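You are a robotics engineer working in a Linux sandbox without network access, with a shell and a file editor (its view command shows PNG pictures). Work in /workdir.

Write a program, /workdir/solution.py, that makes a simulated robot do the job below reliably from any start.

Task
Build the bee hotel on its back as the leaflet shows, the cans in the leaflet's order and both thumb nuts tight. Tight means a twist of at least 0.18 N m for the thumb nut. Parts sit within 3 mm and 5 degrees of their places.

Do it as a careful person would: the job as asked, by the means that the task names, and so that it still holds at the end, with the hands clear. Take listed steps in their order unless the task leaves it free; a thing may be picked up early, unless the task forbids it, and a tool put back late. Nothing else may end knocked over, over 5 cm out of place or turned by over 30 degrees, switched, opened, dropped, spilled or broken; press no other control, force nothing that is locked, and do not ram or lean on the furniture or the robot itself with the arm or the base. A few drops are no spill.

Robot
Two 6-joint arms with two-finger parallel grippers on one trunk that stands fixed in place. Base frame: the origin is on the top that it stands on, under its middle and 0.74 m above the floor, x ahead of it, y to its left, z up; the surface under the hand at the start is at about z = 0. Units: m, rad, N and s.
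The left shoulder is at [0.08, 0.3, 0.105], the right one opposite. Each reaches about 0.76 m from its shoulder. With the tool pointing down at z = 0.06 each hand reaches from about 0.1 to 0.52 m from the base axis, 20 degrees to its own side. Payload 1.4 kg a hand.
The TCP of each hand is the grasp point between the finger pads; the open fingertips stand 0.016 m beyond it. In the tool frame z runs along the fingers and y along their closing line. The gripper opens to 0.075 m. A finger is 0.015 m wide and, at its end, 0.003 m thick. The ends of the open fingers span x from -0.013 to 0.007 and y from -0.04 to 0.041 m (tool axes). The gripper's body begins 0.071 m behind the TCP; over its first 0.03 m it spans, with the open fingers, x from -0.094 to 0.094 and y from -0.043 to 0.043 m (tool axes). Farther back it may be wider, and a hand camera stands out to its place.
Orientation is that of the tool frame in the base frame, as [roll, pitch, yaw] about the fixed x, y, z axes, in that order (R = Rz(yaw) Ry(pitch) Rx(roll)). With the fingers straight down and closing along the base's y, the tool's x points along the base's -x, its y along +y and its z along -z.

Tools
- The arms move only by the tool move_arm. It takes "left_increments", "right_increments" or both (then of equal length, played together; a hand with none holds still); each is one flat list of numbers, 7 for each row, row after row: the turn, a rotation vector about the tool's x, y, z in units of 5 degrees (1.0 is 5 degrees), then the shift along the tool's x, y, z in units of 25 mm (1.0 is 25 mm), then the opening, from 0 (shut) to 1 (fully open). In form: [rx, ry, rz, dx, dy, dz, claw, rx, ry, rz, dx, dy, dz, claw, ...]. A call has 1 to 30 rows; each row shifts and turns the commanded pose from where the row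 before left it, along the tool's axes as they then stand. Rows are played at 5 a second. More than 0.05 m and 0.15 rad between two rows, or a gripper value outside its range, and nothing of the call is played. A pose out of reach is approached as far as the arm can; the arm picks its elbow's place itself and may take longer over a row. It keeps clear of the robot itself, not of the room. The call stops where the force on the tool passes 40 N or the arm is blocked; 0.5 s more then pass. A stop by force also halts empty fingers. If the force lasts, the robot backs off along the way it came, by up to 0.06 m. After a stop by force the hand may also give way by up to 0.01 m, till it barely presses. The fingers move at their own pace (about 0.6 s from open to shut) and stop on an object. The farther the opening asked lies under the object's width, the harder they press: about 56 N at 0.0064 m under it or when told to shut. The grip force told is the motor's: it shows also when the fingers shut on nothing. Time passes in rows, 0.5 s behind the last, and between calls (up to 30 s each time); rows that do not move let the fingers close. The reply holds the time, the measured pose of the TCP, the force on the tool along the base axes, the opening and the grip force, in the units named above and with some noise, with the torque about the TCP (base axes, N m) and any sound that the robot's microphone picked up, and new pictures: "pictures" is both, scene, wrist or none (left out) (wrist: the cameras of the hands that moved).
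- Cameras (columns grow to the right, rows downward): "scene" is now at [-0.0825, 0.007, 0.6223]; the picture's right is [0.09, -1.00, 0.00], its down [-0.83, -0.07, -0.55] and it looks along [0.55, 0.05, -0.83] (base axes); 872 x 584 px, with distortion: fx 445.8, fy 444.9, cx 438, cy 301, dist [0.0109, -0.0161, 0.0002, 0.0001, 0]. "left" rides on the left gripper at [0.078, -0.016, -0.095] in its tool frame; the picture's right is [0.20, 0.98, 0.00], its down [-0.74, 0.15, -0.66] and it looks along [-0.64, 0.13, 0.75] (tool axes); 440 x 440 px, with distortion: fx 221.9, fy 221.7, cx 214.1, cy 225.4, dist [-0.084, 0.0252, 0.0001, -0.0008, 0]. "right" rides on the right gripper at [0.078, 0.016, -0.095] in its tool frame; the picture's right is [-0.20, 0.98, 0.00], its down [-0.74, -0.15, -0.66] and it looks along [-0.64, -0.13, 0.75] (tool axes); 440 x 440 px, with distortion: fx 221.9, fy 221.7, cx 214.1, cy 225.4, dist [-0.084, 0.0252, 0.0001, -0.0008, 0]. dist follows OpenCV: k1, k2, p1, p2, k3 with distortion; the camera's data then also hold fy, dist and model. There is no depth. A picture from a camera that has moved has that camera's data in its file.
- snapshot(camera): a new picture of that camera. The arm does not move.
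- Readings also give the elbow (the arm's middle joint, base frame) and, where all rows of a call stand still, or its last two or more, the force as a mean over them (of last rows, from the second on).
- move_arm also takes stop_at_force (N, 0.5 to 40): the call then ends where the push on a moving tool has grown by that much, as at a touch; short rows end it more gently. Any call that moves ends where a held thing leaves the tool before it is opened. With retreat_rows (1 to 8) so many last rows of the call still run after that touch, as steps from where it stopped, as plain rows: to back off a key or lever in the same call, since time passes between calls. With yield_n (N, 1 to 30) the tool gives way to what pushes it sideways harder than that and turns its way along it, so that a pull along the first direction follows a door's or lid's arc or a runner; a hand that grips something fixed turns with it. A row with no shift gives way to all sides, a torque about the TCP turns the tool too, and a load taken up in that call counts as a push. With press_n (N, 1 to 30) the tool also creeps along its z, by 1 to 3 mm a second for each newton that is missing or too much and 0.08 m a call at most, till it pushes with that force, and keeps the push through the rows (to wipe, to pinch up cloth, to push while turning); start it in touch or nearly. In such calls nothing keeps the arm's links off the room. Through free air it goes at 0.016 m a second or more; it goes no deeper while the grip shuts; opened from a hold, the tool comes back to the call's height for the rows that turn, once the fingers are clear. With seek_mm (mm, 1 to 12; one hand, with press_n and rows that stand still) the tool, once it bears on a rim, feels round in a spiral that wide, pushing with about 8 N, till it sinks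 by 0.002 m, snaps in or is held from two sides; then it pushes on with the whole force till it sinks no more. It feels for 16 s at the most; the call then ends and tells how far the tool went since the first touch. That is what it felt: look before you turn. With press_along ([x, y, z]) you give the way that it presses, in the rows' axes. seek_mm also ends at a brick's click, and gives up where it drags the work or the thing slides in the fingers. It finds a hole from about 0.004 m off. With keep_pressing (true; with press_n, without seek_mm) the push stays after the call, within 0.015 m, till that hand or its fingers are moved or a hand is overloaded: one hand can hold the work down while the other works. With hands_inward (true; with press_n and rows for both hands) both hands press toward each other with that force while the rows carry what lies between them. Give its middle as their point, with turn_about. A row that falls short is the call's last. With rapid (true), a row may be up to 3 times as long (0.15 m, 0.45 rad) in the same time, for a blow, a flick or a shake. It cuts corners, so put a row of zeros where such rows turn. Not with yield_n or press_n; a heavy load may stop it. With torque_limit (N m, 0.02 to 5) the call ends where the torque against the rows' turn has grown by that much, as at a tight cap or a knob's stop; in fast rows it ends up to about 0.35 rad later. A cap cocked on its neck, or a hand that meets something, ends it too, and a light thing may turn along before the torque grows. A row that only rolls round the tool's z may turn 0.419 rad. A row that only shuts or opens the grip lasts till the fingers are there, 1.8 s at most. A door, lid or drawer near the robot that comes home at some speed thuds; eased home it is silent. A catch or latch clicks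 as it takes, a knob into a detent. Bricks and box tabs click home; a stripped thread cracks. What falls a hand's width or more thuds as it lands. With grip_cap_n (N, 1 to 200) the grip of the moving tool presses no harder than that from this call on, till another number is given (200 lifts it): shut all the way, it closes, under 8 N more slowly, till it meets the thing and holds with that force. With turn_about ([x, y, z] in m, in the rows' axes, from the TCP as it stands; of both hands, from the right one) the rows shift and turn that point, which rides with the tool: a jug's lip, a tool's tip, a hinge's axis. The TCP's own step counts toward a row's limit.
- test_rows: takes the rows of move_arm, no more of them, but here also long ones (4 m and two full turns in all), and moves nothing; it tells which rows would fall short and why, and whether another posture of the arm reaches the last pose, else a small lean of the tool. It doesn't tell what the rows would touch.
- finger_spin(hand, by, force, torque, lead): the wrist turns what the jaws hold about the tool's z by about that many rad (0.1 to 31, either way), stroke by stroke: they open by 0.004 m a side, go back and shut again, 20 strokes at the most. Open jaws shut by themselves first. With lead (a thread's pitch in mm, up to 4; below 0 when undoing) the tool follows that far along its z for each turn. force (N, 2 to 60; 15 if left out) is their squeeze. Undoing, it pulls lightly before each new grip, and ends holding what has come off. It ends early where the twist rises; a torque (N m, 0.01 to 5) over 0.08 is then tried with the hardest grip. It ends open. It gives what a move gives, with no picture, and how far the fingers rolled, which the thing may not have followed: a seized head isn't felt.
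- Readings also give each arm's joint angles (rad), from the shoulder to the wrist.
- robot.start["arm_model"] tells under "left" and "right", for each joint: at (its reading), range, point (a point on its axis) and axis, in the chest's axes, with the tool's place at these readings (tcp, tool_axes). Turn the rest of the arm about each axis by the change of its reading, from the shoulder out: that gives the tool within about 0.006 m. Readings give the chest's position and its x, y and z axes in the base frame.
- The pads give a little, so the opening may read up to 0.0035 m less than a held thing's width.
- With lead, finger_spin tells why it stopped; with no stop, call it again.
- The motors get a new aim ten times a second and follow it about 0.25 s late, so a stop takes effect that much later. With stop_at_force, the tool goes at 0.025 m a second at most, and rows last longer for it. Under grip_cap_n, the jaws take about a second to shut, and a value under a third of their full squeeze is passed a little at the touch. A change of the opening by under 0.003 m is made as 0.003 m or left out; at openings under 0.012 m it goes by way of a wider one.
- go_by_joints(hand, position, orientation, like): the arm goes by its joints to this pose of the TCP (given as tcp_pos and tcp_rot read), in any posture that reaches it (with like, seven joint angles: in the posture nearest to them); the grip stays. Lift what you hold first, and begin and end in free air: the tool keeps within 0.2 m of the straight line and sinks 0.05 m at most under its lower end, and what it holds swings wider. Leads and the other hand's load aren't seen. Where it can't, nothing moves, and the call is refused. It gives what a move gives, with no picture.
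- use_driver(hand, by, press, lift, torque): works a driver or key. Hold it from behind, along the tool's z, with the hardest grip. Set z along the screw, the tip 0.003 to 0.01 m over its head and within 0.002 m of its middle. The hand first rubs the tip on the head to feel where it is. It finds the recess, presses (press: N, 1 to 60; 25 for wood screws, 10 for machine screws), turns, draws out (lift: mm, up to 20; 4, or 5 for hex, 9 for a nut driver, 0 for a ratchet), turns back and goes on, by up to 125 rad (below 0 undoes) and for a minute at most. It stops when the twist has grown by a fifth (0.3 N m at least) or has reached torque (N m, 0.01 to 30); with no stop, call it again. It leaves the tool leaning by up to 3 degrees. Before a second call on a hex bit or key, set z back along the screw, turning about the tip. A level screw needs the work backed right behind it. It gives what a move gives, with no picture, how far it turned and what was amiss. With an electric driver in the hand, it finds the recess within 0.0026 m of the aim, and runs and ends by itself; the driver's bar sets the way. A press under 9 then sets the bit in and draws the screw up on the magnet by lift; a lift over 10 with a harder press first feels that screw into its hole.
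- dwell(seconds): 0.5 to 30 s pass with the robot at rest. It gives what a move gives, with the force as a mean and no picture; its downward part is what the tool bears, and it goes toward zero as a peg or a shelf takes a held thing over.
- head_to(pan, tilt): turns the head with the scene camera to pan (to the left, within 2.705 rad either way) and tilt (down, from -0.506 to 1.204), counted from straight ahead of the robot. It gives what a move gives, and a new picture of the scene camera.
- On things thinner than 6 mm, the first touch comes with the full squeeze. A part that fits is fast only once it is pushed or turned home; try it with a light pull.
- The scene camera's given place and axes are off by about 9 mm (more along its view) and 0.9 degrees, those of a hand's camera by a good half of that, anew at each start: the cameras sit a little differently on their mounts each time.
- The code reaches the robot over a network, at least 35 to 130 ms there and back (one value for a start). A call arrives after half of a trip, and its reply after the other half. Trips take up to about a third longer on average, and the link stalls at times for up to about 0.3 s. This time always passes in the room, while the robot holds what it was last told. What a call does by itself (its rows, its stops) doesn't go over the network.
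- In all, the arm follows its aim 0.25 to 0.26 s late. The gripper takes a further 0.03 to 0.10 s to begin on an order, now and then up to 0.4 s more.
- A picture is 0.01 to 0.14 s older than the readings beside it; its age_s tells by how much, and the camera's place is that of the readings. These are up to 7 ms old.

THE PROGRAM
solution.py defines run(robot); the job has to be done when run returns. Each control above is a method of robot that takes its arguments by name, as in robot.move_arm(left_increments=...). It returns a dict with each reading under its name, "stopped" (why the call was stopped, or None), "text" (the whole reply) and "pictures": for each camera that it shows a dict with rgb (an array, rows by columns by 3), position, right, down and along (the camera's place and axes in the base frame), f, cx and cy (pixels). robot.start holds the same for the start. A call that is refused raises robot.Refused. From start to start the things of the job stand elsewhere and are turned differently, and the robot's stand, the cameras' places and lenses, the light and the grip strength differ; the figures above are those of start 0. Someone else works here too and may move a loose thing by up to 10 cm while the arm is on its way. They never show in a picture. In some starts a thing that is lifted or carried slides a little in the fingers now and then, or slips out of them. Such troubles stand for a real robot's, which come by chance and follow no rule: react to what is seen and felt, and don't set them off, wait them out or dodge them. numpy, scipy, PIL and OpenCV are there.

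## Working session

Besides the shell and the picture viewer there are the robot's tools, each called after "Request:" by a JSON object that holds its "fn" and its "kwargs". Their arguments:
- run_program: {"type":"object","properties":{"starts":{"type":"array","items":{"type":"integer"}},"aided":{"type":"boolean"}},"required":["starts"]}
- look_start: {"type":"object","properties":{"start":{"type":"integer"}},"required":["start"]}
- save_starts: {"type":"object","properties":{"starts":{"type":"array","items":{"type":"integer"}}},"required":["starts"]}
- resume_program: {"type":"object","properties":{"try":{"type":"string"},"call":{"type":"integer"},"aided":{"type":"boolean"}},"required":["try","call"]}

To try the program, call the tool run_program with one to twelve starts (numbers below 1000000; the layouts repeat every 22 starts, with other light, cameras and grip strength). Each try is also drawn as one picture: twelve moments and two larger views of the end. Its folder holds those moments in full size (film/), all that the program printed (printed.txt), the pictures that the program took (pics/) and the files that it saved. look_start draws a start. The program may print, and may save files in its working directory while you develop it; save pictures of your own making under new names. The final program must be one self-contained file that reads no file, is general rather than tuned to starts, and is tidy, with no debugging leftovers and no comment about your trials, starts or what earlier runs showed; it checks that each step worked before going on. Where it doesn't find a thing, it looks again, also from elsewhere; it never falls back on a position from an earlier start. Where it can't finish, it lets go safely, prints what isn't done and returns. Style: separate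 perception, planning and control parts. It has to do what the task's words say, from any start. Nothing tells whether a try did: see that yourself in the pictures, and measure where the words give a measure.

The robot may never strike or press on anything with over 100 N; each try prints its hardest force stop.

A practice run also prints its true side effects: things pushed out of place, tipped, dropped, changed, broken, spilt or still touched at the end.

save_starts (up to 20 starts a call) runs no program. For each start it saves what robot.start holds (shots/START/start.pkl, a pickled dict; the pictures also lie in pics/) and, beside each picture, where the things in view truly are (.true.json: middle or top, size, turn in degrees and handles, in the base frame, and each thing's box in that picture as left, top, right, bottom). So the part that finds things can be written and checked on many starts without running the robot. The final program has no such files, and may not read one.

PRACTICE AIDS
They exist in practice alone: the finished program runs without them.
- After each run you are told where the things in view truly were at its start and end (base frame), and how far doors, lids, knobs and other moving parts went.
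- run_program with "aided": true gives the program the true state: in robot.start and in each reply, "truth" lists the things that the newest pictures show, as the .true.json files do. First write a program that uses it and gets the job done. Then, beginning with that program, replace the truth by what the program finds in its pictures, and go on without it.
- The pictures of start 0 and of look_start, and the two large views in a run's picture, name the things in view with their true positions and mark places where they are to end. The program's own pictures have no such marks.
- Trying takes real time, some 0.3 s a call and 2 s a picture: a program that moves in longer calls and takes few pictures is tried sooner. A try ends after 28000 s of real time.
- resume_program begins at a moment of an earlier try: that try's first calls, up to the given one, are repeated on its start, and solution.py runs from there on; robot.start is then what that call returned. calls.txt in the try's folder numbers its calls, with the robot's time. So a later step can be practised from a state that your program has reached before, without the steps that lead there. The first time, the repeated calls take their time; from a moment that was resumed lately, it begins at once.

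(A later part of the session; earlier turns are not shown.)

```bash
cd /workdir; cat src/c_linkage.py src/d_view.py src/e_search.py
```

```text
# ======================================================================================
# The arms' kinematics
# ======================================================================================

JOINTS = [0, 1, 3, 4, 5, 6]     # the readings hold a seventh joint that this arm lacks


class Linkage:
    """One arm as the motors read it: a turning base, three joints in a plane, wrist yaw and roll."""

    def __init__(self, start, hand):
        model, chest = start["arm_model"][hand], np.array(start["chest position"]) * 1000
        self.home = np.array(model["at"])[JOINTS]
        self.low, self.high = np.array(model["range"])[JOINTS].T
        self.pivots = np.array(model["point"])[JOINTS] * 1000 + chest
        self.axes = unit(np.array(model["axis"], float)[JOINTS])
        self.skews = np.array([skew(axis) for axis in self.axes])
        self.tool = pose_of(Rotation.from_matrix(np.array(model["tool_axes"]).T).as_matrix(),
                            np.array(model["tcp"]) * 1000 + chest)
        self.base = self.pivots[0] * [1, 1, 0]
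        wrist = self.pivots[5] + self.axes[5] * (self.axes[5] @ (self.pivots[4] - self.pivots[5]))
        self.wrist = apply(inverse(self.tool), wrist)
        outward = unit((wrist - self.base) * [1, 1, 0])
        shoulder, elbow, knuckle, wrist = ((point - self.base) @ (outward + 1j * UP)
                                           for point in (*self.pivots[1:4], wrist))
        self.shoulder, self.upper, self.fore = shoulder, abs(elbow - shoulder), abs(knuckle - elbow)
        self.knuckle = (knuckle - wrist) * np.exp(-1j * np.angle(1j * self.tool[:3, 2] @ (outward + 1j * UP)))
        self.signs = np.sign([self.axes[0] @ UP, -1, -1, -1, self.axes[4] @ outward, self.axes[5] @ self.tool[:3, 2]])
        self.home_bends = self.bends(self.tool)[0]

    def frames(self, joints):
        """How far each of the six links is displaced from its home pose; joints may be stacked."""
        angles = (np.asarray(joints, float) - self.home)[..., None, None]
        rotations = np.eye(3) + np.sin(angles) * self.skews + (1 - np.cos(angles)) * (self.skews @ self.skews)
        frames = np.zeros(rotations.shape[:-2] + (4, 4))
        frames[..., :3, :3], frames[..., 3, 3] = rotations, 1
        frames[..., :3, 3] = self.pivots - (rotations @ self.pivots[..., None])[..., 0]
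        for link in range(1, 6):
            frames[..., link, :, :] = frames[..., link - 1, :, :] @ frames[..., link, :, :]
        return frames

    def forward(self, joints):
        return self.frames(joints)[..., 5, :, :] @ self.tool

    def hinges(self, joints):
        """A point on each joint's axis, and that axis."""
        frames = self.frames(joints)
        return ((frames[..., :3, :3] @ self.pivots[..., None])[..., 0] + frames[..., :3, 3],
                (frames[..., :3, :3] @ self.axes[..., None])[..., 0])

    def jacobian(self, joints):
        """The tool's twist for a turn of each joint."""
        tool, (pivots, axes) = self.forward(joints), self.hinges(joints)
        return np.hstack([axes @ tool[:3, :3], np.cross(axes, tool[:3, 3] - pivots) @ tool[:3, :3]]).T

    def bends(self, tools):
        """The six angles that put the tool at each pose, and whether the arm is long enough."""
        wrist = tools[..., :3, :3] @ self.wrist + tools[..., :3, 3] - self.base
        heading = np.arctan2(wrist[..., 1], wrist[..., 0])
        outward = unit(wrist * [1, 1, 0])
        plane, fingers = outward + 1j * UP, tools[..., :3, 2]
        pitch = np.angle(1j * (fingers * plane).sum(-1))
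        yaw = np.arcsin(np.clip((fingers * np.cross(UP, outward)).sum(-1), -1, 1))
        ahead = np.cos(pitch)[..., None] * outward + np.sin(pitch)[..., None] * UP
        roll = np.arctan2((tools[..., :3, 1] * ahead).sum(-1), -(tools[..., :3, 0] * ahead).sum(-1))
        span = (wrist * plane).sum(-1) + self.knuckle * np.exp(1j * pitch) - self.shoulder
        cosine = (self.upper ** 2 + np.abs(span) ** 2 - self.fore ** 2) / (2 * self.upper * np.abs(span))
        upper = np.angle(span) + np.arccos(np.clip(cosine, -1, 1))
        fore = np.angle(span - self.upper * np.exp(1j * upper))
        return np.stack([heading, upper, fore - upper, pitch - fore, yaw, roll], -1), np.abs(cosine) < 1

    def solve(self, tools):
        """Joints for each pose of the tool, and by how much they stay within their ranges."""
        bends, long_enough = self.bends(tools)
        joints = self.home + self.signs * (bends - self.home_bends)
        return joints, np.where(long_enough, np.minimum(joints - self.low, self.high - joints).min(-1), -1.0)


# ======================================================================================
# Perception: pictures
# ======================================================================================

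# A paint's logarithmic green, red over green and blue over green, less the table's; then their deviations.
PAINTS = {
    "table": ((0.0, 0.0, 0.0), (0.45, 0.035, 0.05)),
    "cedar": ((-0.67, 0.24, -0.11), (0.4, 0.05, 0.07)),
    "pine": ((-0.27, 0.12, -0.14), (0.3, 0.045, 0.06)),
    "hole": ((-1.3, 0.12, -0.4), (0.45, 0.25, 0.4)),
    "bamboo": ((-0.38, 0.04, -0.41), (0.35, 0.04, 0.1)),
    "grey": ((-0.62, -0.045, 0.135), (0.35, 0.045, 0.06)),
    "red": ((-1.15, 0.88, 0.0), (0.4, 0.22, 0.12)),
    "yellow": ((-0.15, 0.1, -1.05), (0.4, 0.08, 0.3)),
    "blue": ((-0.75, -0.4, 0.67), (0.4, 0.15, 0.18)),
    "reeds": ((-0.8, 0.08, -0.02), (0.4, 0.07, 0.09)),
    "cork": ((-0.35, 0.15, -0.12), (0.35, 0.045, 0.055)),
    "bark": ((-1.08, 0.065, 0.045), (0.3, 0.05, 0.07)),
    "green": ((-0.5, -0.62, -0.22), (0.4, 0.16, 0.1)),
    "brass": ((-0.4, 0.16, -0.77), (0.45, 0.07, 0.2)),
    "paper": ((0.2, -0.14, 0.24), (0.3, 0.05, 0.07)),
    "print": ((-0.5, 0.08, 0.0), (0.45, 0.15, 0.17)),
}


def sample(image, pixels):
    """Bilinear values of an image at pixels of any shape (..., 2)."""
    flat = np.asarray(pixels, np.float32).reshape(-1, 2)
    padded = np.zeros((-(-len(flat) // 512) * 512 or 512, 2), np.float32)
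    padded[:len(flat)] = flat
    values = cv2.remap(image, padded.reshape(-1, 512, 2), None, cv2.INTER_LINEAR, borderMode=cv2.BORDER_REPLICATE)
    return values.reshape((-1,) + image.shape[2:])[:len(flat)].reshape(np.shape(pixels)[:-1] + image.shape[2:])


class View:
    """One picture with its lens, and the camera's pose as the robot reads it."""

    def __init__(self, camera, picture):
        self.camera = camera
        self.rgb = np.asarray(picture["rgb"])[..., :3]
        self.image = self.rgb.astype(np.float32)
        self.size = np.array(self.rgb.shape[1::-1])
        self.focal = np.array([picture["f"], picture.get("fy", picture["f"])], float)
        self.centre = np.array([picture["cx"], picture["cy"]], float)
        self.lens = np.array(picture.get("dist", np.zeros(5)), float)
        axes = np.array([picture["right"], picture["down"], picture["along"]]).T
        self.read_pose = pose_of(Rotation.from_matrix(axes).as_matrix(), np.array(picture["position"]) * 1000)
        self.gradients, self.likenesses = {}, {}
        self.table_tint = None

    def project(self, points):
        """Pixels of points that are given in the camera's axes."""
        depth = np.maximum(points[..., 2], 1.0)
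        x, y = np.clip(points[..., 0] / depth, -2, 2), np.clip(points[..., 1] / depth, -2, 2)
        k1, k2, p1, p2, k3 = self.lens
        r2 = x * x + y * y
        gain = 1 + r2 * (k1 + r2 * (k2 + r2 * k3))
        return np.stack([x * gain + 2 * p1 * x * y + p2 * (r2 + 2 * x * x),
                         y * gain + 2 * p2 * x * y + p1 * (r2 + 2 * y * y)], -1) * self.focal + self.centre

    def rays(self, pixels):
        pixels = np.asarray(pixels, float)
        rays = np.concatenate([(pixels - self.centre) / self.focal, np.ones(pixels.shape[:-1] + (1,))], -1)
        for _ in range(8):
            rays[..., :2] += (pixels - self.project(rays)) / self.focal
        return rays

    def shows(self, points, pixels=None, border=3):
        pixels = self.project(points) if pixels is None else pixels
        ahead = points[..., 2] > np.maximum(10, 0.55 * np.linalg.norm(points[..., :2], axis=-1))
        return ahead & (pixels > border).all(-1) & (pixels < self.size - 1 - border).all(-1)

    def tints(self):
        return np.log(cv2.GaussianBlur(self.image, (0, 0), 0.7) + 6) @ np.float32([[0, 1, 0], [1, -1, -1], [0, 0, 1]])

    def likeness(self, paint):
        """For each pixel, from 0 to 1, how surely it shows this paint and not the table."""
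        def kernel(name):
            mean, deviation = np.float32(PAINTS[name])
            return 1 / (1 + (((self.tints - self.table_tint - mean) / deviation) ** 2).sum(-1) / 6) ** 4

        if paint not in self.likenesses:
            own = kernel(paint)
            self.likenesses[paint] = own if paint == "table" else own / (own + self.likeness("table") + 0.04)
        return self.likenesses[paint]

    def gradient(self, blur):
        """The colour gradients along columns and rows, relative to the local brightness."""
        if blur not in self.gradients:
            smooth = cv2.GaussianBlur(self.image, (0, 0), blur)
            level = cv2.GaussianBlur(self.image.mean(2), (0, 0), 5)[..., None] + 25
            self.gradients[blur] = [cv2.Sobel(smooth, -1, dx, 1 - dx, ksize=3, scale=(blur + 0.5) / 8) / level
                                    for dx in (1, 0)]
        return self.gradients[blur]

    def contrast(self, pixels, normals, dark, blur):
        """How strong an edge across each normal is; with dark set, only one that darkens that way."""
        along_u, along_v = (sample(image, pixels) for image in self.gradient(blur))
        across = along_u * normals[..., :1] + along_v * normals[..., 1:]
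        mean = across.mean(-1, keepdims=True)
        strength = np.sqrt(mean[..., 0] ** 2 + 6 * ((across - mean) ** 2).mean(-1))
        return np.where(dark * mean[..., 0] > 0, 0, strength)


@dataclass
class Fit:
    pose: np.ndarray            # of the thing, in the camera's axes
    information: np.ndarray     # what the picture tells about that pose's twist
    pull: np.ndarray            # how the picture draws on that twist, against the expectation
    score: float                # the share of the model's edges that the picture shows
    surprise: float             # the squared distance from the expected pose, in deviations
    count: int


class Outline:
    """The visible edge points of one thing in one view, for finding that thing's pose."""

    def __init__(self, view, shape, pose, blockers):
        """pose is the thing in the camera's axes; blockers are (solid, its pose there, margin)."""
        self.view = view
        points, tangents, weights, dark, strokes = shape.edges(inverse(pose)[:3, 3])
        keep = view.shows(apply(pose, points))
        own = [(solid, pose, -0.25) for solid in shape.solids]
        keep[keep] = in_sight(apply(pose, points[keep]), own + blockers)
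        self.points, self.tangents, self.weights, self.dark, self.strokes = (
            values[keep] for values in (points, tangents, weights, dark, strokes))

    def project(self, pose):
        """Pixels and normals of the points, and how a twist of the thing moves each along its normal."""
        nudges = np.vstack([np.zeros(3), 0.01 * np.eye(3)])
        pixels, *nudged = self.view.project(apply(pose, self.points + nudges[:, None]))
        slopes = (np.stack(nudged, -1) - pixels[..., None]) / 0.01
        along = unit(np.einsum("nij,nj->ni", slopes, self.tangents))
        normals = np.c_[along[:, 1], -along[:, 0]]
        pull = np.einsum("ni,nij->nj", normals, slopes)
        return pixels, normals, np.c_[np.cross(self.points, pull), pull]

    def match(self, pose, reach):
        """Each point's distance to the nearest good edge, the trust in that edge, and the slopes."""
        pixels, normals, slopes = self.project(pose)
        steps = np.arange(-math.ceil(2 * reach + 1), math.ceil(2 * reach + 1) + 0.1, 0.5)
        along = np.c_[-normals[:, 1], normals[:, 0]]
        spots = pixels[:, None] + steps[:, None] * normals[:, None]
        strength = sum(self.view.contrast(spots + side * along[:, None], normals[:, None], self.dark[:, None], 0.6)
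                       for side in (-1, 0, 1)) / 3
        before, here, after = strength[:, :-2], strength[:, 1:-1], strength[:, 2:]
        peaks = (here >= before) & (here > after)
        merit = peaks * here / (here + 0.06) * np.exp(-0.5 * (steps[1:-1] / reach) ** 2)
        rows, best = np.arange(len(pixels)), merit.argmax(1)
        before, here, after = before[rows, best], here[rows, best], after[rows, best]
        offsets = steps[1:-1][best] + 0.25 * (before - after) / np.minimum(before - 2 * here + after, -1e-9)
        trust = peaks[rows, best] * here ** 2 / (here ** 2 + 0.03 ** 2)
        return np.clip(offsets, steps[0], steps[-1]), trust, slopes

    def blur_of(self, pose, prior):
        """By how many pixels the edges may lie off."""
        slopes = self.project(pose)[2]
        return math.sqrt(np.percentile(((slopes @ prior) * slopes).sum(1), 80))

    def fit(self, start, expected, prior, reach):
        """Draws the model from start onto the picture's edges, beginning so many pixels off."""
        pose, stiffness = start, np.linalg.inv(prior)
        for reach in [wide for wide in (6, 4, 3, 2, 1.5) if wide <= reach] + [1.2, 1.0]:
            offsets, trust, slopes = self.match(pose, reach)
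            pull, step = stiffness @ twist_between(pose, expected), np.zeros(6)
            for _ in range(3):
                weights = 4 * trust * self.weights / (1 + ((offsets - slopes @ step) / (0.45 * reach)) ** 2) ** 2
                information = slopes.T @ (weights[:, None] * slopes)
                step = np.linalg.solve(information + stiffness, slopes.T @ (weights * offsets) + pull)
            pose = twisted(pose, step)
        hits = trust * np.exp(-0.5 * ((offsets - slopes @ step) / 0.6) ** 2)
        twist = twist_between(expected, pose)
        return Fit(pose, information, stiffness @ twist, np.average(hits, weights=self.weights),
                   twist @ stiffness @ twist, len(hits))

    def likely_poses(self, pose, prior, count):
        """The poses, among many drawn from the prior, at which most edges meet edges of the picture."""
        step = max(1, len(self.points) // 70)
        points, dark, normals = self.points[::step], self.dark[::step], self.project(pose)[1][::step]
        draws, root = np.random.default_rng(0).normal(size=(900, 6)), np.linalg.cholesky(prior)
        width = self.blur_of(pose, prior)
        for blur in (2.5, 1.5, 1.5):
            twists = draws @ root.T
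            turned = Rotation.from_rotvec(twists[:, :3]).as_matrix() @ points.T
            pixels = self.view.project(apply(pose, turned.transpose(0, 2, 1) + twists[:, None, 3:]))
            contrast = self.view.contrast(pixels, normals, dark, blur)
            order = np.argsort(0.002 * (draws ** 2).sum(1) - (contrast / (contrast + 0.06)).mean(1))
            best = []
            for index in order[:200]:
                if len(best) < 8 and all(np.abs(pixels[index] - pixels[other]).mean() > blur for other in best):
                    best.append(index)
            jitter = np.random.default_rng(1).normal(size=(60, 1, 6)) * min(1.0, 1.2 * blur / width)
            draws = np.vstack([draws[best], (draws[best] + jitter).reshape(-1, 6)])
        return [twisted(pose, twists[index]) for index in best[:count]]


def in_sight(points, blockers):
    """Which points, in a camera's axes, no blocker hides; blockers are (solid, its pose there, margin)."""
    clear, rays = np.ones(len(points), bool), unit(points)
    for solid, pose, margin in blockers:
        centre = pose[:3, :3] @ solid.centre + pose[:3, 3]
        near = clear & (centre @ centre - np.maximum(rays @ centre, 0) ** 2 < (solid.radius + 2 * abs(margin)) ** 2)
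        if near.any():
            back = inverse(pose)
            clear[near] = ~solid.hides(back[:3, 3], apply(back, points[near]), margin)
    return clear


def best_fit(view, shape, expected, prior, blockers, least=12):
    """Fits a shape that is expected at a pose in the camera's axes; None if too little of it shows."""
    outline = Outline(view, shape, expected, blockers)
    if len(outline.points) < least:
        return None
    blur = outline.blur_of(expected, prior)
    fit = outline.fit(expected, expected, prior, max(1.5, 2 * blur))
    if blur > 2:
        fits = [outline.fit(start, expected, prior, 3) for start in outline.likely_poses(expected, prior, 3)]
        fit = max([fit, *fits], key=lambda fit: fit.score - 0.003 * fit.surprise)
    if blur > 1:
        outline = Outline(view, shape, fit.pose, blockers)
        fit = outline.fit(fit.pose, expected, prior, 1.5) if len(outline.points) >= least else None
    return fit


# ======================================================================================
# Perception: searching a picture for a thing by its colours
# ======================================================================================

class Search:
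    """Looks for things in one view, taken from a known pose, where blockers hide what is behind them."""

    UNSEEN = 0.3    # what a hidden spot counts

    def __init__(self, view, camera, blockers):
        self.view, self.eye, self.to_camera = view, camera[:3, 3], inverse(camera)
        self.depths = np.full(view.rgb.shape[:2], 1e5, np.float32)
        for solid, pose, margin in sorted(blockers, key=lambda blocker: -apply(blocker[1], blocker[0].centre)[2]):
            corners = apply(pose, solid.corners + unit(solid.corners - solid.centre) * margin)
            if (corners[:, 2] > 5).all():
                outline = cv2.convexHull(view.project(corners).round().astype(np.int32))
                cv2.fillConvexPoly(self.depths, outline, float(corners[:, 2].mean()))

    def visible(self, points):
        """Pixels of points in the base frame, and whether each is in plain sight."""
        seen = apply(self.to_camera, points).astype(np.float32)
        pixels = self.view.project(seen)
        columns, rows = np.moveaxis(np.clip(pixels + 0.5, 0, self.view.size - 1).astype(int), -1, 0)
        return pixels, self.view.shows(seen, pixels) & (self.depths[rows, columns] > seen[..., 2] + 30)

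    def table_tint(self):
        """The table's colour in this picture, if enough of it shows."""
        pixels, visible = self.visible(at_height(grid(100, 480, -400, 400, 10), 0))
        pixels = pixels[visible]
        tints = sample(self.view.tints, pixels[sample(self.view.image, pixels).max(-1) < 245])
        return np.median(tints, 0) if len(tints) > 60 else None

    def colour_scores(self, shape, poses, limit=150):
        """For each pose in the base frame: how well the spots have their paints, and the surroundings not."""
        step = max(1, len(shape.spots) // limit)
        spots, normals, paints = shape.spots[::step], shape.normals[::step], shape.paints[::step]
        rotations = poses[:, :3, :3].transpose(0, 2, 1)
        points = spots @ rotations + poses[:, None, :3, 3]
        weights = np.clip(((normals @ rotations) * unit(self.eye - points)).sum(-1) - 0.15, 0, 0.5)
        pixels, visible = self.visible(points)
        logs, shares = 0, 1e-6
        for paint in set(paints):
            own = paints == paint
            values = np.where(visible[:, own], sample(self.view.likeness(paint), pixels[:, own]), self.UNSEEN)
            weight = weights[:, own].sum(1) + 1e-6
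            logs += np.sqrt(weight) * np.log((values * weights[:, own]).sum(1) / weight + 0.03)
            shares += np.sqrt(weight)
        middle, bearings = pixels.mean(1, keepdims=True), circle(1, 8)
        halo = middle + (1.3 * ((pixels - middle) @ bearings.T).max(1) + 3)[..., None] * bearings
        return np.exp(logs / shares) * (1 - 0.6 * sample(self.view.likeness(shape.main_paint()), halo).mean(1))

    def candidates(self, shape, rest, yaws, area, count):
        """The likeliest poses of a shape that lies as rest does, within an area and a range of yaws."""
        corners = apply(rest, shape.corners())
        radius, height = np.linalg.norm(corners[:, :2], axis=1).max(), corners[:, 2].mean()
        pitch = float(np.clip(radius / 7, 3.5, 14))
        yaw_pitch = 1.8 * pitch / radius if yaws[1] > yaws[0] else 0
        places = grid(*area, pitch)
        pixels, visible = self.visible(places @ np.eye(2, 3) + (*corners[:, :2].mean(0), height))
        density = sample(self.view.likeness(shape.main_paint()), pixels) * visible
        near, wide = (ndimage.uniform_filter(density, max(1, round(size * radius / pitch))) for size in (1, 3.5))
        order = np.argsort((0.7 * wide - near).ravel())[:600 if yaw_pitch else 3000]
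        places = places.reshape(-1, 2)[order[near.ravel()[order] > 0.04]]
        trials = np.array([(*place, yaw) for place in places for yaw in np.arange(yaws[0], yaws[1] + 1e-6, yaw_pitch or 1)])
        nudges = np.array(list(itertools.product((-1, 0, 1), (-1, 0, 1), (-1, 0, 1) if yaw_pitch else (0,))))
        best = []
        for level in range(4 if len(trials) else 0):
            scores = np.concatenate([self.colour_scores(shape, level_poses(part) @ rest, 200 if level else 50)
                                     for part in np.array_split(trials, 1 + len(trials) // 2000)])
            best = []
            for index in np.argsort(-scores)[:400]:
                if len(best) < 2 * count and all(
                        np.linalg.norm(trials[index, :2] - other[:2]) > min(0.8 * radius, 30) or
                        abs(wrap(trials[index, 2] - other[2], max(yaws[1] - yaws[0], 3))) > 0.5 for _, other in best):
                    best.append((scores[index], trials[index]))
            trials = np.vstack([trial + nudges * (pitch, pitch, yaw_pitch) * 0.7 / 1.8 ** level for _, trial in best])
        return [(score, level_poses(trial) @ rest) for score, trial in best[:count]]
```

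```bash
cd /workdir; cat src/f_world.py src/g_scene.py
```

```text
# ======================================================================================
# Perception: one Kalman filter holds where every thing, camera and hand truly is
# ======================================================================================

def spread(turns, shifts):
    """The covariance of a twist from its deviations, in degrees and mm."""
    return np.diag(np.r_[np.broadcast_to(turns, 3) * DEG, np.broadcast_to(shifts, 3)] ** 2)


class Belief:
    """The joint covariance of all estimates, each of which owns a slice of it."""

    def __init__(self):
        self.covariance = np.zeros((0, 0))
        self.owners = []

    def enrol(self, owner, covariance):
        span = slice(len(self.covariance), len(self.covariance) + len(covariance))
        self.covariance = np.pad(self.covariance, (0, len(covariance)))
        self.covariance[span, span] = covariance
        self.owners.append(owner)
        return span

    def reset(self, span, covariance):
        self.covariance[span], self.covariance[:, span] = 0, 0
        self.covariance[span, span] = covariance

    def loosen(self, span, covariance):
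        self.covariance[span, span] += covariance

    def relative(self, origin, node):
        """The pose of node in origin's axes, and its twist for a change of each estimate."""
        (start, start_slopes), (end, end_slopes) = origin.placed(), node.placed()
        pose = inverse(start) @ end
        return pose, end_slopes - adjoint(inverse(pose)) @ start_slopes

    def doubt(self, slopes):
        return slopes @ self.covariance @ slopes.T

    def fuse(self, slopes, floor, information, pull):
        """Takes in a measurement of a twist, in information form; floor is its own further scatter."""
        link = self.covariance @ slopes.T
        gain = link @ np.linalg.inv(np.eye(len(floor)) + information @ (slopes @ link + floor))
        change = gain @ pull
        self.covariance -= gain @ information @ link.T
        self.covariance = (self.covariance + self.covariance.T) / 2
        for owner in self.owners:
            owner.correct(change[owner.span])


class Node:
    """Something with an estimated pose in its parent's axes; no parent means the base frame."""

    def __init__(self, belief, parent, local, covariance):
        self.belief, self.parent, self.local = belief, parent, local
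        self.span = belief.enrol(self, covariance)

    def correct(self, twist):
        self.local = twisted(self.local, twist)

    def pose(self):
        return self.parent.pose() @ self.local if self.parent else self.local

    def placed(self):
        """The pose in the base frame, and its twist for a change of each estimate."""
        pose, slopes = self.local, np.zeros((6, len(self.belief.covariance)))
        if self.parent:
            above, slopes = self.parent.placed()
            pose, slopes = above @ pose, adjoint(inverse(pose)) @ slopes
        slopes[:, self.span] += np.eye(6)
        return pose, slopes

    def put(self, parent, local, covariance):
        """Starts the estimate afresh."""
        self.parent, self.local = parent, local
        self.belief.reset(self.span, covariance)

    def attach(self, parent):
        """Keeps the estimate, but lets it ride with another parent."""
        self.local, slopes = self.belief.relative(parent, self) if parent else self.placed()
        self.parent, covariance = parent, self.belief.covariance
        covariance[self.span] = slopes @ covariance
        covariance[:, self.span] = covariance @ slopes.T


class Tool:
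    """Where a hand truly is: its reading, plus the joints' offsets, sag and backlash."""

    SAG = np.array([0, 0.055, 0.03, 0.26, 0.45, 0]) * DEG          # per N m
    PLAY = np.array([0, 0, 0, 0.16, 0.05, 0]) * DEG                # towards the load
    BACKLASH = np.array([0.15, 0.04, 0.01, 0, 0.055, 0.04]) * DEG  # against the last motion
    SLACK = np.array([0.04, 0.025, 0.02, 0.03, 0.03, 0.03]) * DEG  # new with each move

    def __init__(self, belief, linkage, root):
        self.belief, self.linkage, self.root = belief, linkage, root
        self.values = np.r_[np.zeros(6), self.SAG, self.PLAY, np.zeros(6)]
        deviations = np.r_[np.array([0.8, 0.8, 0.8, 1.7, 1.5, 2.5]) * DEG, self.SAG * 0.4, self.PLAY * 0.6, self.SLACK]
        self.span = belief.enrol(self, np.diag(deviations ** 2))
        self.reading, self.lag, self.opening = linkage.home, np.zeros(6), FULL_OPENING
        self.held, self.known = None, None

    def correct(self, change):
        self.values, self.known = self.values + change, None

    def follow(self, read_pose, opening):
        """Takes in a new reading."""
        reading = self.linkage.solve(read_pose)[0]
        step = reading - self.reading
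        if np.abs(step).max() > 0.003:
            self.values[-6:] = 0
            self.belief.reset(slice(self.span.stop - 6, self.span.stop), np.diag(self.SLACK ** 2))
        self.lag = np.clip(self.lag - step, -self.BACKLASH, self.BACKLASH)
        self.reading, self.opening, self.known = reading, opening, None

    def torques(self, joints):
        """What the weights of the links and of the load do to each joint, in N m."""
        tool, (pivots, axes) = self.linkage.forward(joints), self.linkage.hinges(joints)
        on_tool = np.array([(-30, 0, -90, 1), (0, 0, 25, 1)]) @ np.swapaxes(tool[..., :3, :], -1, -2)
        centres = np.concatenate([(pivots[..., 1:3, :] + pivots[..., 2:4, :]) / 2, pivots[..., 4:, :], on_tool], -2)
        masses = np.array([1.3, 1.0, 0.45, 0.4, 0.7, self.held.kind.mass if self.held else 0]) * np.triu(np.ones((6, 6)), -1)
        arms = masses @ centres - masses.sum(1)[:, None] * pivots
        return (np.cross(arms, -0.00981 * UP) * axes).sum(-1)

    def features(self, joints):
        torques = self.torques(joints)
        return np.stack([np.ones_like(torques), torques, np.tanh(torques / 0.05), np.ones_like(torques)], -2)

    def error(self, joints):
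        """What the joints truly stand beyond their readings."""
        return (self.features(joints) * self.values.reshape(4, 6)).sum(-2) + self.lag

    def joints(self):
        return self.reading + self.error(self.reading)

    def joints_for(self, poses):
        """The true joints for each true pose of the tool, and how far their readings stay within range."""
        joints, margin = self.linkage.solve(inverse(self.root.pose()) @ poses)
        readings = joints - self.error(joints)
        spare = np.minimum(readings - self.linkage.low, self.linkage.high - readings).min(-1)
        return joints, np.where(margin > -1, spare, -1)

    def pose_at(self, joints):
        return self.root.pose() @ self.linkage.forward(joints)

    def pose(self):
        return self.placed()[0]

    def placed(self):
        if self.known is None:
            joints = self.joints()
            own = self.linkage.jacobian(joints) @ np.hstack([np.diag(row) for row in self.features(self.reading)])
            self.known = self.linkage.forward(joints), own
        (local, own), (above, slopes) = self.known, self.root.placed()
        slopes = adjoint(inverse(local)) @ slopes
        slopes[:, self.span] += own
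        return above @ local, slopes


# ======================================================================================
# Perception: the things on the table, kept up to date from every picture
# ======================================================================================

TABLE_AREA = (-20, 650, -750, 850)
PICTURE_FLOOR = spread(0.06, 0.15)


def read_pose(reply, hand):
    rotation = Rotation.from_euler("xyz", reply[f"{hand}_tcp_rot"]).as_matrix()
    return pose_of(rotation, np.array(reply[f"{hand}_tcp_pos"]) * 1000)


class Thing(Node):
    def __init__(self, belief, kind, parent, local, covariance):
        super().__init__(belief, parent, local, covariance)
        self.kind, self.fitted = kind, False

    def top(self):
        return apply(self.pose(), self.kind.height * UP)

    def rides_on(self, other):
        return self.parent is other or (isinstance(self.parent, Thing) and self.parent.rides_on(other))


@dataclass
class Sighting:
    kind: Kind
    colour: float
    fit: Fit
    pose: np.ndarray    # in the base frame

    @property
    def merit(self):
        """By how much it passes the limits for its kind."""
        colour, edges = self.colour - self.kind.least[0], self.fit.score - self.kind.least[1]
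        return min(colour + edges, 0.1 + 2 * min(colour, edges))


class World:
    """All that the robot believes about itself and the things."""

    def __init__(self, start):
        self.belief = belief = Belief()
        trunk = Node(belief, None, pose_of(turn([0, -1.1 * DEG, 0]), -2.7 * UP), spread((0.4, 0.7, 0.01), (0.05, 0.05, 3)))
        self.head = Node(belief, None, View("scene", start["pictures"]["scene"]).read_pose, spread(0.05, 0.3))
        self.head_angles = start["head pan, tilt"]
        self.cameras = {"scene": Node(belief, self.head, np.eye(4), spread(0.7, 7))}
        self.tools, self.links, self.tints, self.things = {}, {}, {}, []
        for hand in HANDS:
            tool = Tool(belief, Linkage(start, hand), Node(belief, trunk, np.eye(4), spread(0.1, 3)))
            mount = inverse(read_pose(start, hand)) @ View(hand, start["pictures"][hand]).read_pose
            self.tools[hand], self.links[hand] = tool, arm_solids(tool.linkage)
            self.cameras[hand] = Node(belief, tool, mount, spread(0.4, 4.5))

    def take(self, reply):
        """Takes in the readings of a reply, and gives its pictures."""
        for hand, tool in self.tools.items():
            if f"{hand}_tcp_pos" in reply:
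                tool.follow(read_pose(reply, hand), reply[f"{hand}_gripper_width"] * 1000)
        views = {camera: View(camera, picture) for camera, picture in (reply.get("pictures") or {}).items()}
        if "scene" in views and np.abs(views["scene"].read_pose - self.head.local)[:3, :3].max() > 0.02:
            self.head.put(None, views["scene"].read_pose, spread(0.08, 0.5))
        return views

    def all_of(self, kind):
        return [thing for thing in self.things if thing.kind is kind]

    def one(self, kind):
        return next(iter(self.all_of(kind)), None)

    def missing(self):
        return [kind for kind in ON_THE_TABLE if len(self.all_of(kind)) < kind.count]

    def blockers(self, camera, without=()):
        """What may hide a thing from a camera: (solid, its pose in the camera's axes, margin)."""
        to_camera = inverse(self.cameras[camera].pose())
        blockers = [(solid, to_camera, 3) for solid in FIXTURES]
        for hand, tool in self.tools.items():
            gripper, pose = gripper_solids(round(tool.opening)), to_camera @ tool.pose()
            if hand == camera:
                blockers += [(solid, pose, 1.2) for solid in gripper[:-1]]
            else:
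                frames = to_camera @ tool.root.pose() @ tool.linkage.frames(tool.joints())
                blockers += [(solid, pose, 8) for solid in gripper]
                blockers += [(solid, frames[link], 8) for link, solid in self.links[hand]]
        for thing in self.things:
            if thing not in without:
                pose = to_camera @ thing.pose()
                blockers += [(solid, pose, -0.2) for solid in thing.kind.shape.solids]
        return blockers

    def fuse(self, origin, node, fit, floor=PICTURE_FLOOR):
        expected, slopes = self.belief.relative(origin, node)
        self.belief.fuse(slopes, floor, fit.information, fit.information @ twist_between(expected, fit.pose) + fit.pull)

    def constrain(self, origin, node, pose, covariance):
        """Takes in what is known without a picture about the pose of node in origin's axes."""
        information = np.linalg.inv(covariance)
        self.fuse(origin, node, Fit(pose, information, np.zeros(6), 1.0, 0.0, 0), np.zeros((6, 6)))

    def grasp(self, hand, part):
        """The fingers have shut on a part: it rides with the tool now, square between them."""
        tool = self.tools[hand]
        part.attach(tool)
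        tool.held = part
        self.belief.loosen(part.span, spread((1.2, 1.2, 2.0 if part.kind.period else 0.01), (1.2, 1.2, 0.4)))
        grip = inverse(part.local)
        across = unit(grip[:3, 1] * (1, 1, 0))
        x, y, heading = min(part.kind.holds, key=lambda hold: np.linalg.norm(hold[:2] - grip[:2, 3]))
        if part.kind.period:
            face = np.array([-math.sin(heading), math.cos(heading), 0])
            across = face * np.sign(face @ across)
        squared = turn(np.cross(grip[:3, 1], across)) @ grip[:3, :3]
        grip = pose_of(squared, grip[:3, 3] - across * (across @ (grip[:3, 3] - (x, y, 0))))
        slopes = adjoint(inverse(grip))
        information = slopes.T @ np.diag(1 / np.array([0.5 * DEG, 1e3, 0.3 * DEG if part.kind.period else 1e3, 1e3, 0.5, 1e3]) ** 2) @ slopes
        self.fuse(tool, part, Fit(inverse(grip), information, np.zeros(6), 1.0, 0.0, 0))

    def release(self, hand, owner):
        tool = self.tools[hand]
        part, tool.held = tool.held, None
        part.attach(owner)
        self.belief.loosen(part.span, spread((0.7, 0.7, 0.5 if part.kind.period else 0.01), (0.8, 0.8, 1.5)))

    def see_fingers(self, view):
        """Learns from its fingers where a hand's camera sits."""
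        camera, tool = self.cameras[view.camera], self.tools[view.camera]
        expected, slopes = self.belief.relative(camera, tool)
        floor = spread(0.15, 0.8)
        fit = best_fit(view, finger_shape(view.camera, tool.opening), expected, self.belief.doubt(slopes) + floor, [])
        note("fingers", view, fit)  #dev
        if fit and fit.score > 0.6 and fit.surprise < 30:
            self.fuse(camera, tool, fit, floor)

    def see(self, view, thing, leeway=None):
        """Fits a thing near where it is believed, with some leeway if need be. None if it is out of sight."""
        camera = self.cameras[view.camera]
        expected, slopes = self.belief.relative(camera, thing)
        prior, blockers = self.belief.doubt(slopes) + PICTURE_FLOOR, self.blockers(view.camera, [thing])
        fit = best_fit(view, thing.kind.shape, expected, prior, blockers)
        if fit is None:
            return None
        note(thing, view, fit, expected)  #dev
        least = 0.85 * thing.kind.least[1]
        if leeway is not None and (fit.score < least + 0.15 or fit.surprise > 20):
            looser = best_fit(view, thing.kind.shape, expected, prior + leeway, blockers)
            note(thing, view, looser, expected, "loose")  #dev
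            if looser and looser.score >= least and (looser.score > fit.score + 0.06 or fit.surprise > 20):
                self.belief.loosen(thing.span, leeway)
                fit = looser
        if fit.score < least or fit.surprise > 35:
            return False
        self.fuse(camera, thing, fit)
        return True

    def see_all(self, view, without=()):
        """Refines every thing on the table that shows well; gives those that should show and do not."""
        eye = self.cameras[view.camera].pose()[:3, 3]
        near = [thing for thing in self.things if thing.parent is None and thing not in without
                and (view.camera == "scene" or np.linalg.norm(thing.top() - eye) < 420)]
        return [thing for thing in sorted(near, key=lambda thing: ON_THE_TABLE.index(thing.kind)
                                          if thing.kind in ON_THE_TABLE else 99)
                if self.see(view, thing) is False]

    def whole_shape(self, kind, thing=None):
        """The shape with what stands in it: now, or at first if the thing is yet to be found."""
        if thing:
            riders = [(other.kind.shape, inverse(thing.pose()) @ other.pose()) for other in self.things if other.rides_on(thing)]
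        else:
            riders = [(part.shape, pose_of(None, place)) for part, place in kind.contents]
        return kind.shape.with_contents(riders) if riders else kind.shape

    def sightings(self, view, kind, thing=None, area=TABLE_AREA):
        """Where a kind of thing seems to stand in a view, best first, leaving out places that are taken."""
        own = [other for other in self.things if thing and (other is thing or other.rides_on(thing))]
        blockers, shape = self.blockers(view.camera, own), self.whole_shape(kind, thing)
        camera, slopes = self.cameras[view.camera].placed()
        search, found = Search(view, camera, blockers), []
        if view.table_tint is None:
            tint = search.table_tint()
            view.table_tint = self.tints[view.camera] = self.tints.get(view.camera) if tint is None else np.float32(tint)
        if view.table_tint is None:
            return found
        yaws = (-0.6, 0.6) if kind is LEAFLET else (0, kind.period)
        lateral = spread((0.3, 1, 3), (10, 10, 2)) if kind is LEAFLET else spread((0.3, 0.3, 3 if kind.period else 0.01), (4, 4, 0.5))
        for colour, pose in search.candidates(shape, np.eye(4), yaws, area, kind.count + 3):
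            if colour > 0.7 * kind.least[0] and self.is_free(shape, pose, own):
                expected = inverse(camera) @ pose
                prior = lateral + self.belief.doubt(adjoint(inverse(expected)) @ slopes) * np.outer(*[[1, 1, 0, 0, 0, 1]] * 2)
                fit = best_fit(view, shape, expected, prior, blockers)
                if fit:
                    found.append(Sighting(kind, colour, fit, camera @ fit.pose))
        note("sightings", view, kind, found)  #dev
        return sorted(found, key=lambda sighting: -sighting.merit)

    def is_free(self, shape, pose, without=()):
        """Whether a shape at this pose keeps out of the other things."""
        cores = apply(pose, [solid.centre for solid in shape.solids]) * (1, 1, 0) + 5 * UP
        others = [(solid, np.eye(4)) for solid in FIXTURES[:2]]
        others += [(solid, thing.pose()) for thing in self.things if thing not in without and thing.kind is not LEAFLET
                   for solid in thing.kind.shape.solids]
        return all(solid.distance(apply(inverse(place), cores)).min() > 6 for solid, place in others)

    def adopt(self, view, sighting, thing=None):
        """Enters a sighting as a new thing, or as the new place of a known one."""
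        kind, pose = sighting.kind, level_pose(*sighting.pose[:2, 3], 0, yaw_of(sighting.pose))
        doubt = spread((0.05, 0.05, 10 if kind.period else 0.01), (30, 30, 0.15))
        if kind is LEAFLET:
            doubt += spread((0, 1, 0), (0, 0, 2))
        if thing:
            thing.put(None, pose, doubt)
        else:
            thing = Thing(self.belief, kind, None, pose, doubt)
            self.things += [thing] + [Thing(self.belief, part, thing, pose_of(None, place), spread(0.4, 0.4))
                                      for part, place in kind.contents]
        note("adopt", view, thing, sighting)  #dev
        self.fuse(self.cameras[view.camera], thing, sighting.fit, spread(0.5, 1.5))
        return thing

    def discover(self, view, least_merit):
        """Adds the missing things that a view shows well enough."""
        for kind in self.missing():
            for sighting in self.sightings(view, kind):
                if (sighting.merit > least_merit and len(self.all_of(kind)) < kind.count
                        and self.is_free(kind.shape, sighting.pose)):
                    self.adopt(view, sighting)

    def find_again(self, view, thing, reach):
        """Searches round the place where a thing has last been."""
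        x, y = thing.pose()[:2, 3]
        found = self.sightings(view, thing.kind, thing, (x - reach, x + reach, y - reach, y + reach))
        if found and found[0].merit > 0:
            self.adopt(view, found[0], thing)
        return bool(found and found[0].merit > 0)

    def can_order(self, view):
        """The cans' colours from left to right as the leaflet draws them, if this view shows that."""
        search = Search(view, self.cameras[view.camera].pose(), self.blockers(view.camera, [self.one(LEAFLET)]))
        for area in ((75, 138, 18, 52), (130, 185, 106, 142)):
            places = grid(*area, 1.0).reshape(-1, 2)
            pixels, visible = search.visible(apply(self.one(LEAFLET).pose(), on_leaflet(places)))
            red, green, blue = np.log(sample(view.image, pixels) + 6).T
            marks = {"red": red - np.maximum(green, blue), "yellow": np.minimum(red, green) - blue, "blue": blue - red}
            if visible.all():
                middles = {}
                for colour, mark in marks.items():
                    best = np.argsort(-mark)[:25]
                    middles[colour] = np.median(places[best, 0])
                order = sorted(middles, key=lambda colour: -middles[colour])
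                gaps = -np.diff([middles[colour] for colour in order])
                note("order", view, middles)  #dev
                if gaps.min() > 8 and gaps.max() < 22:
                    return order
        return None
```

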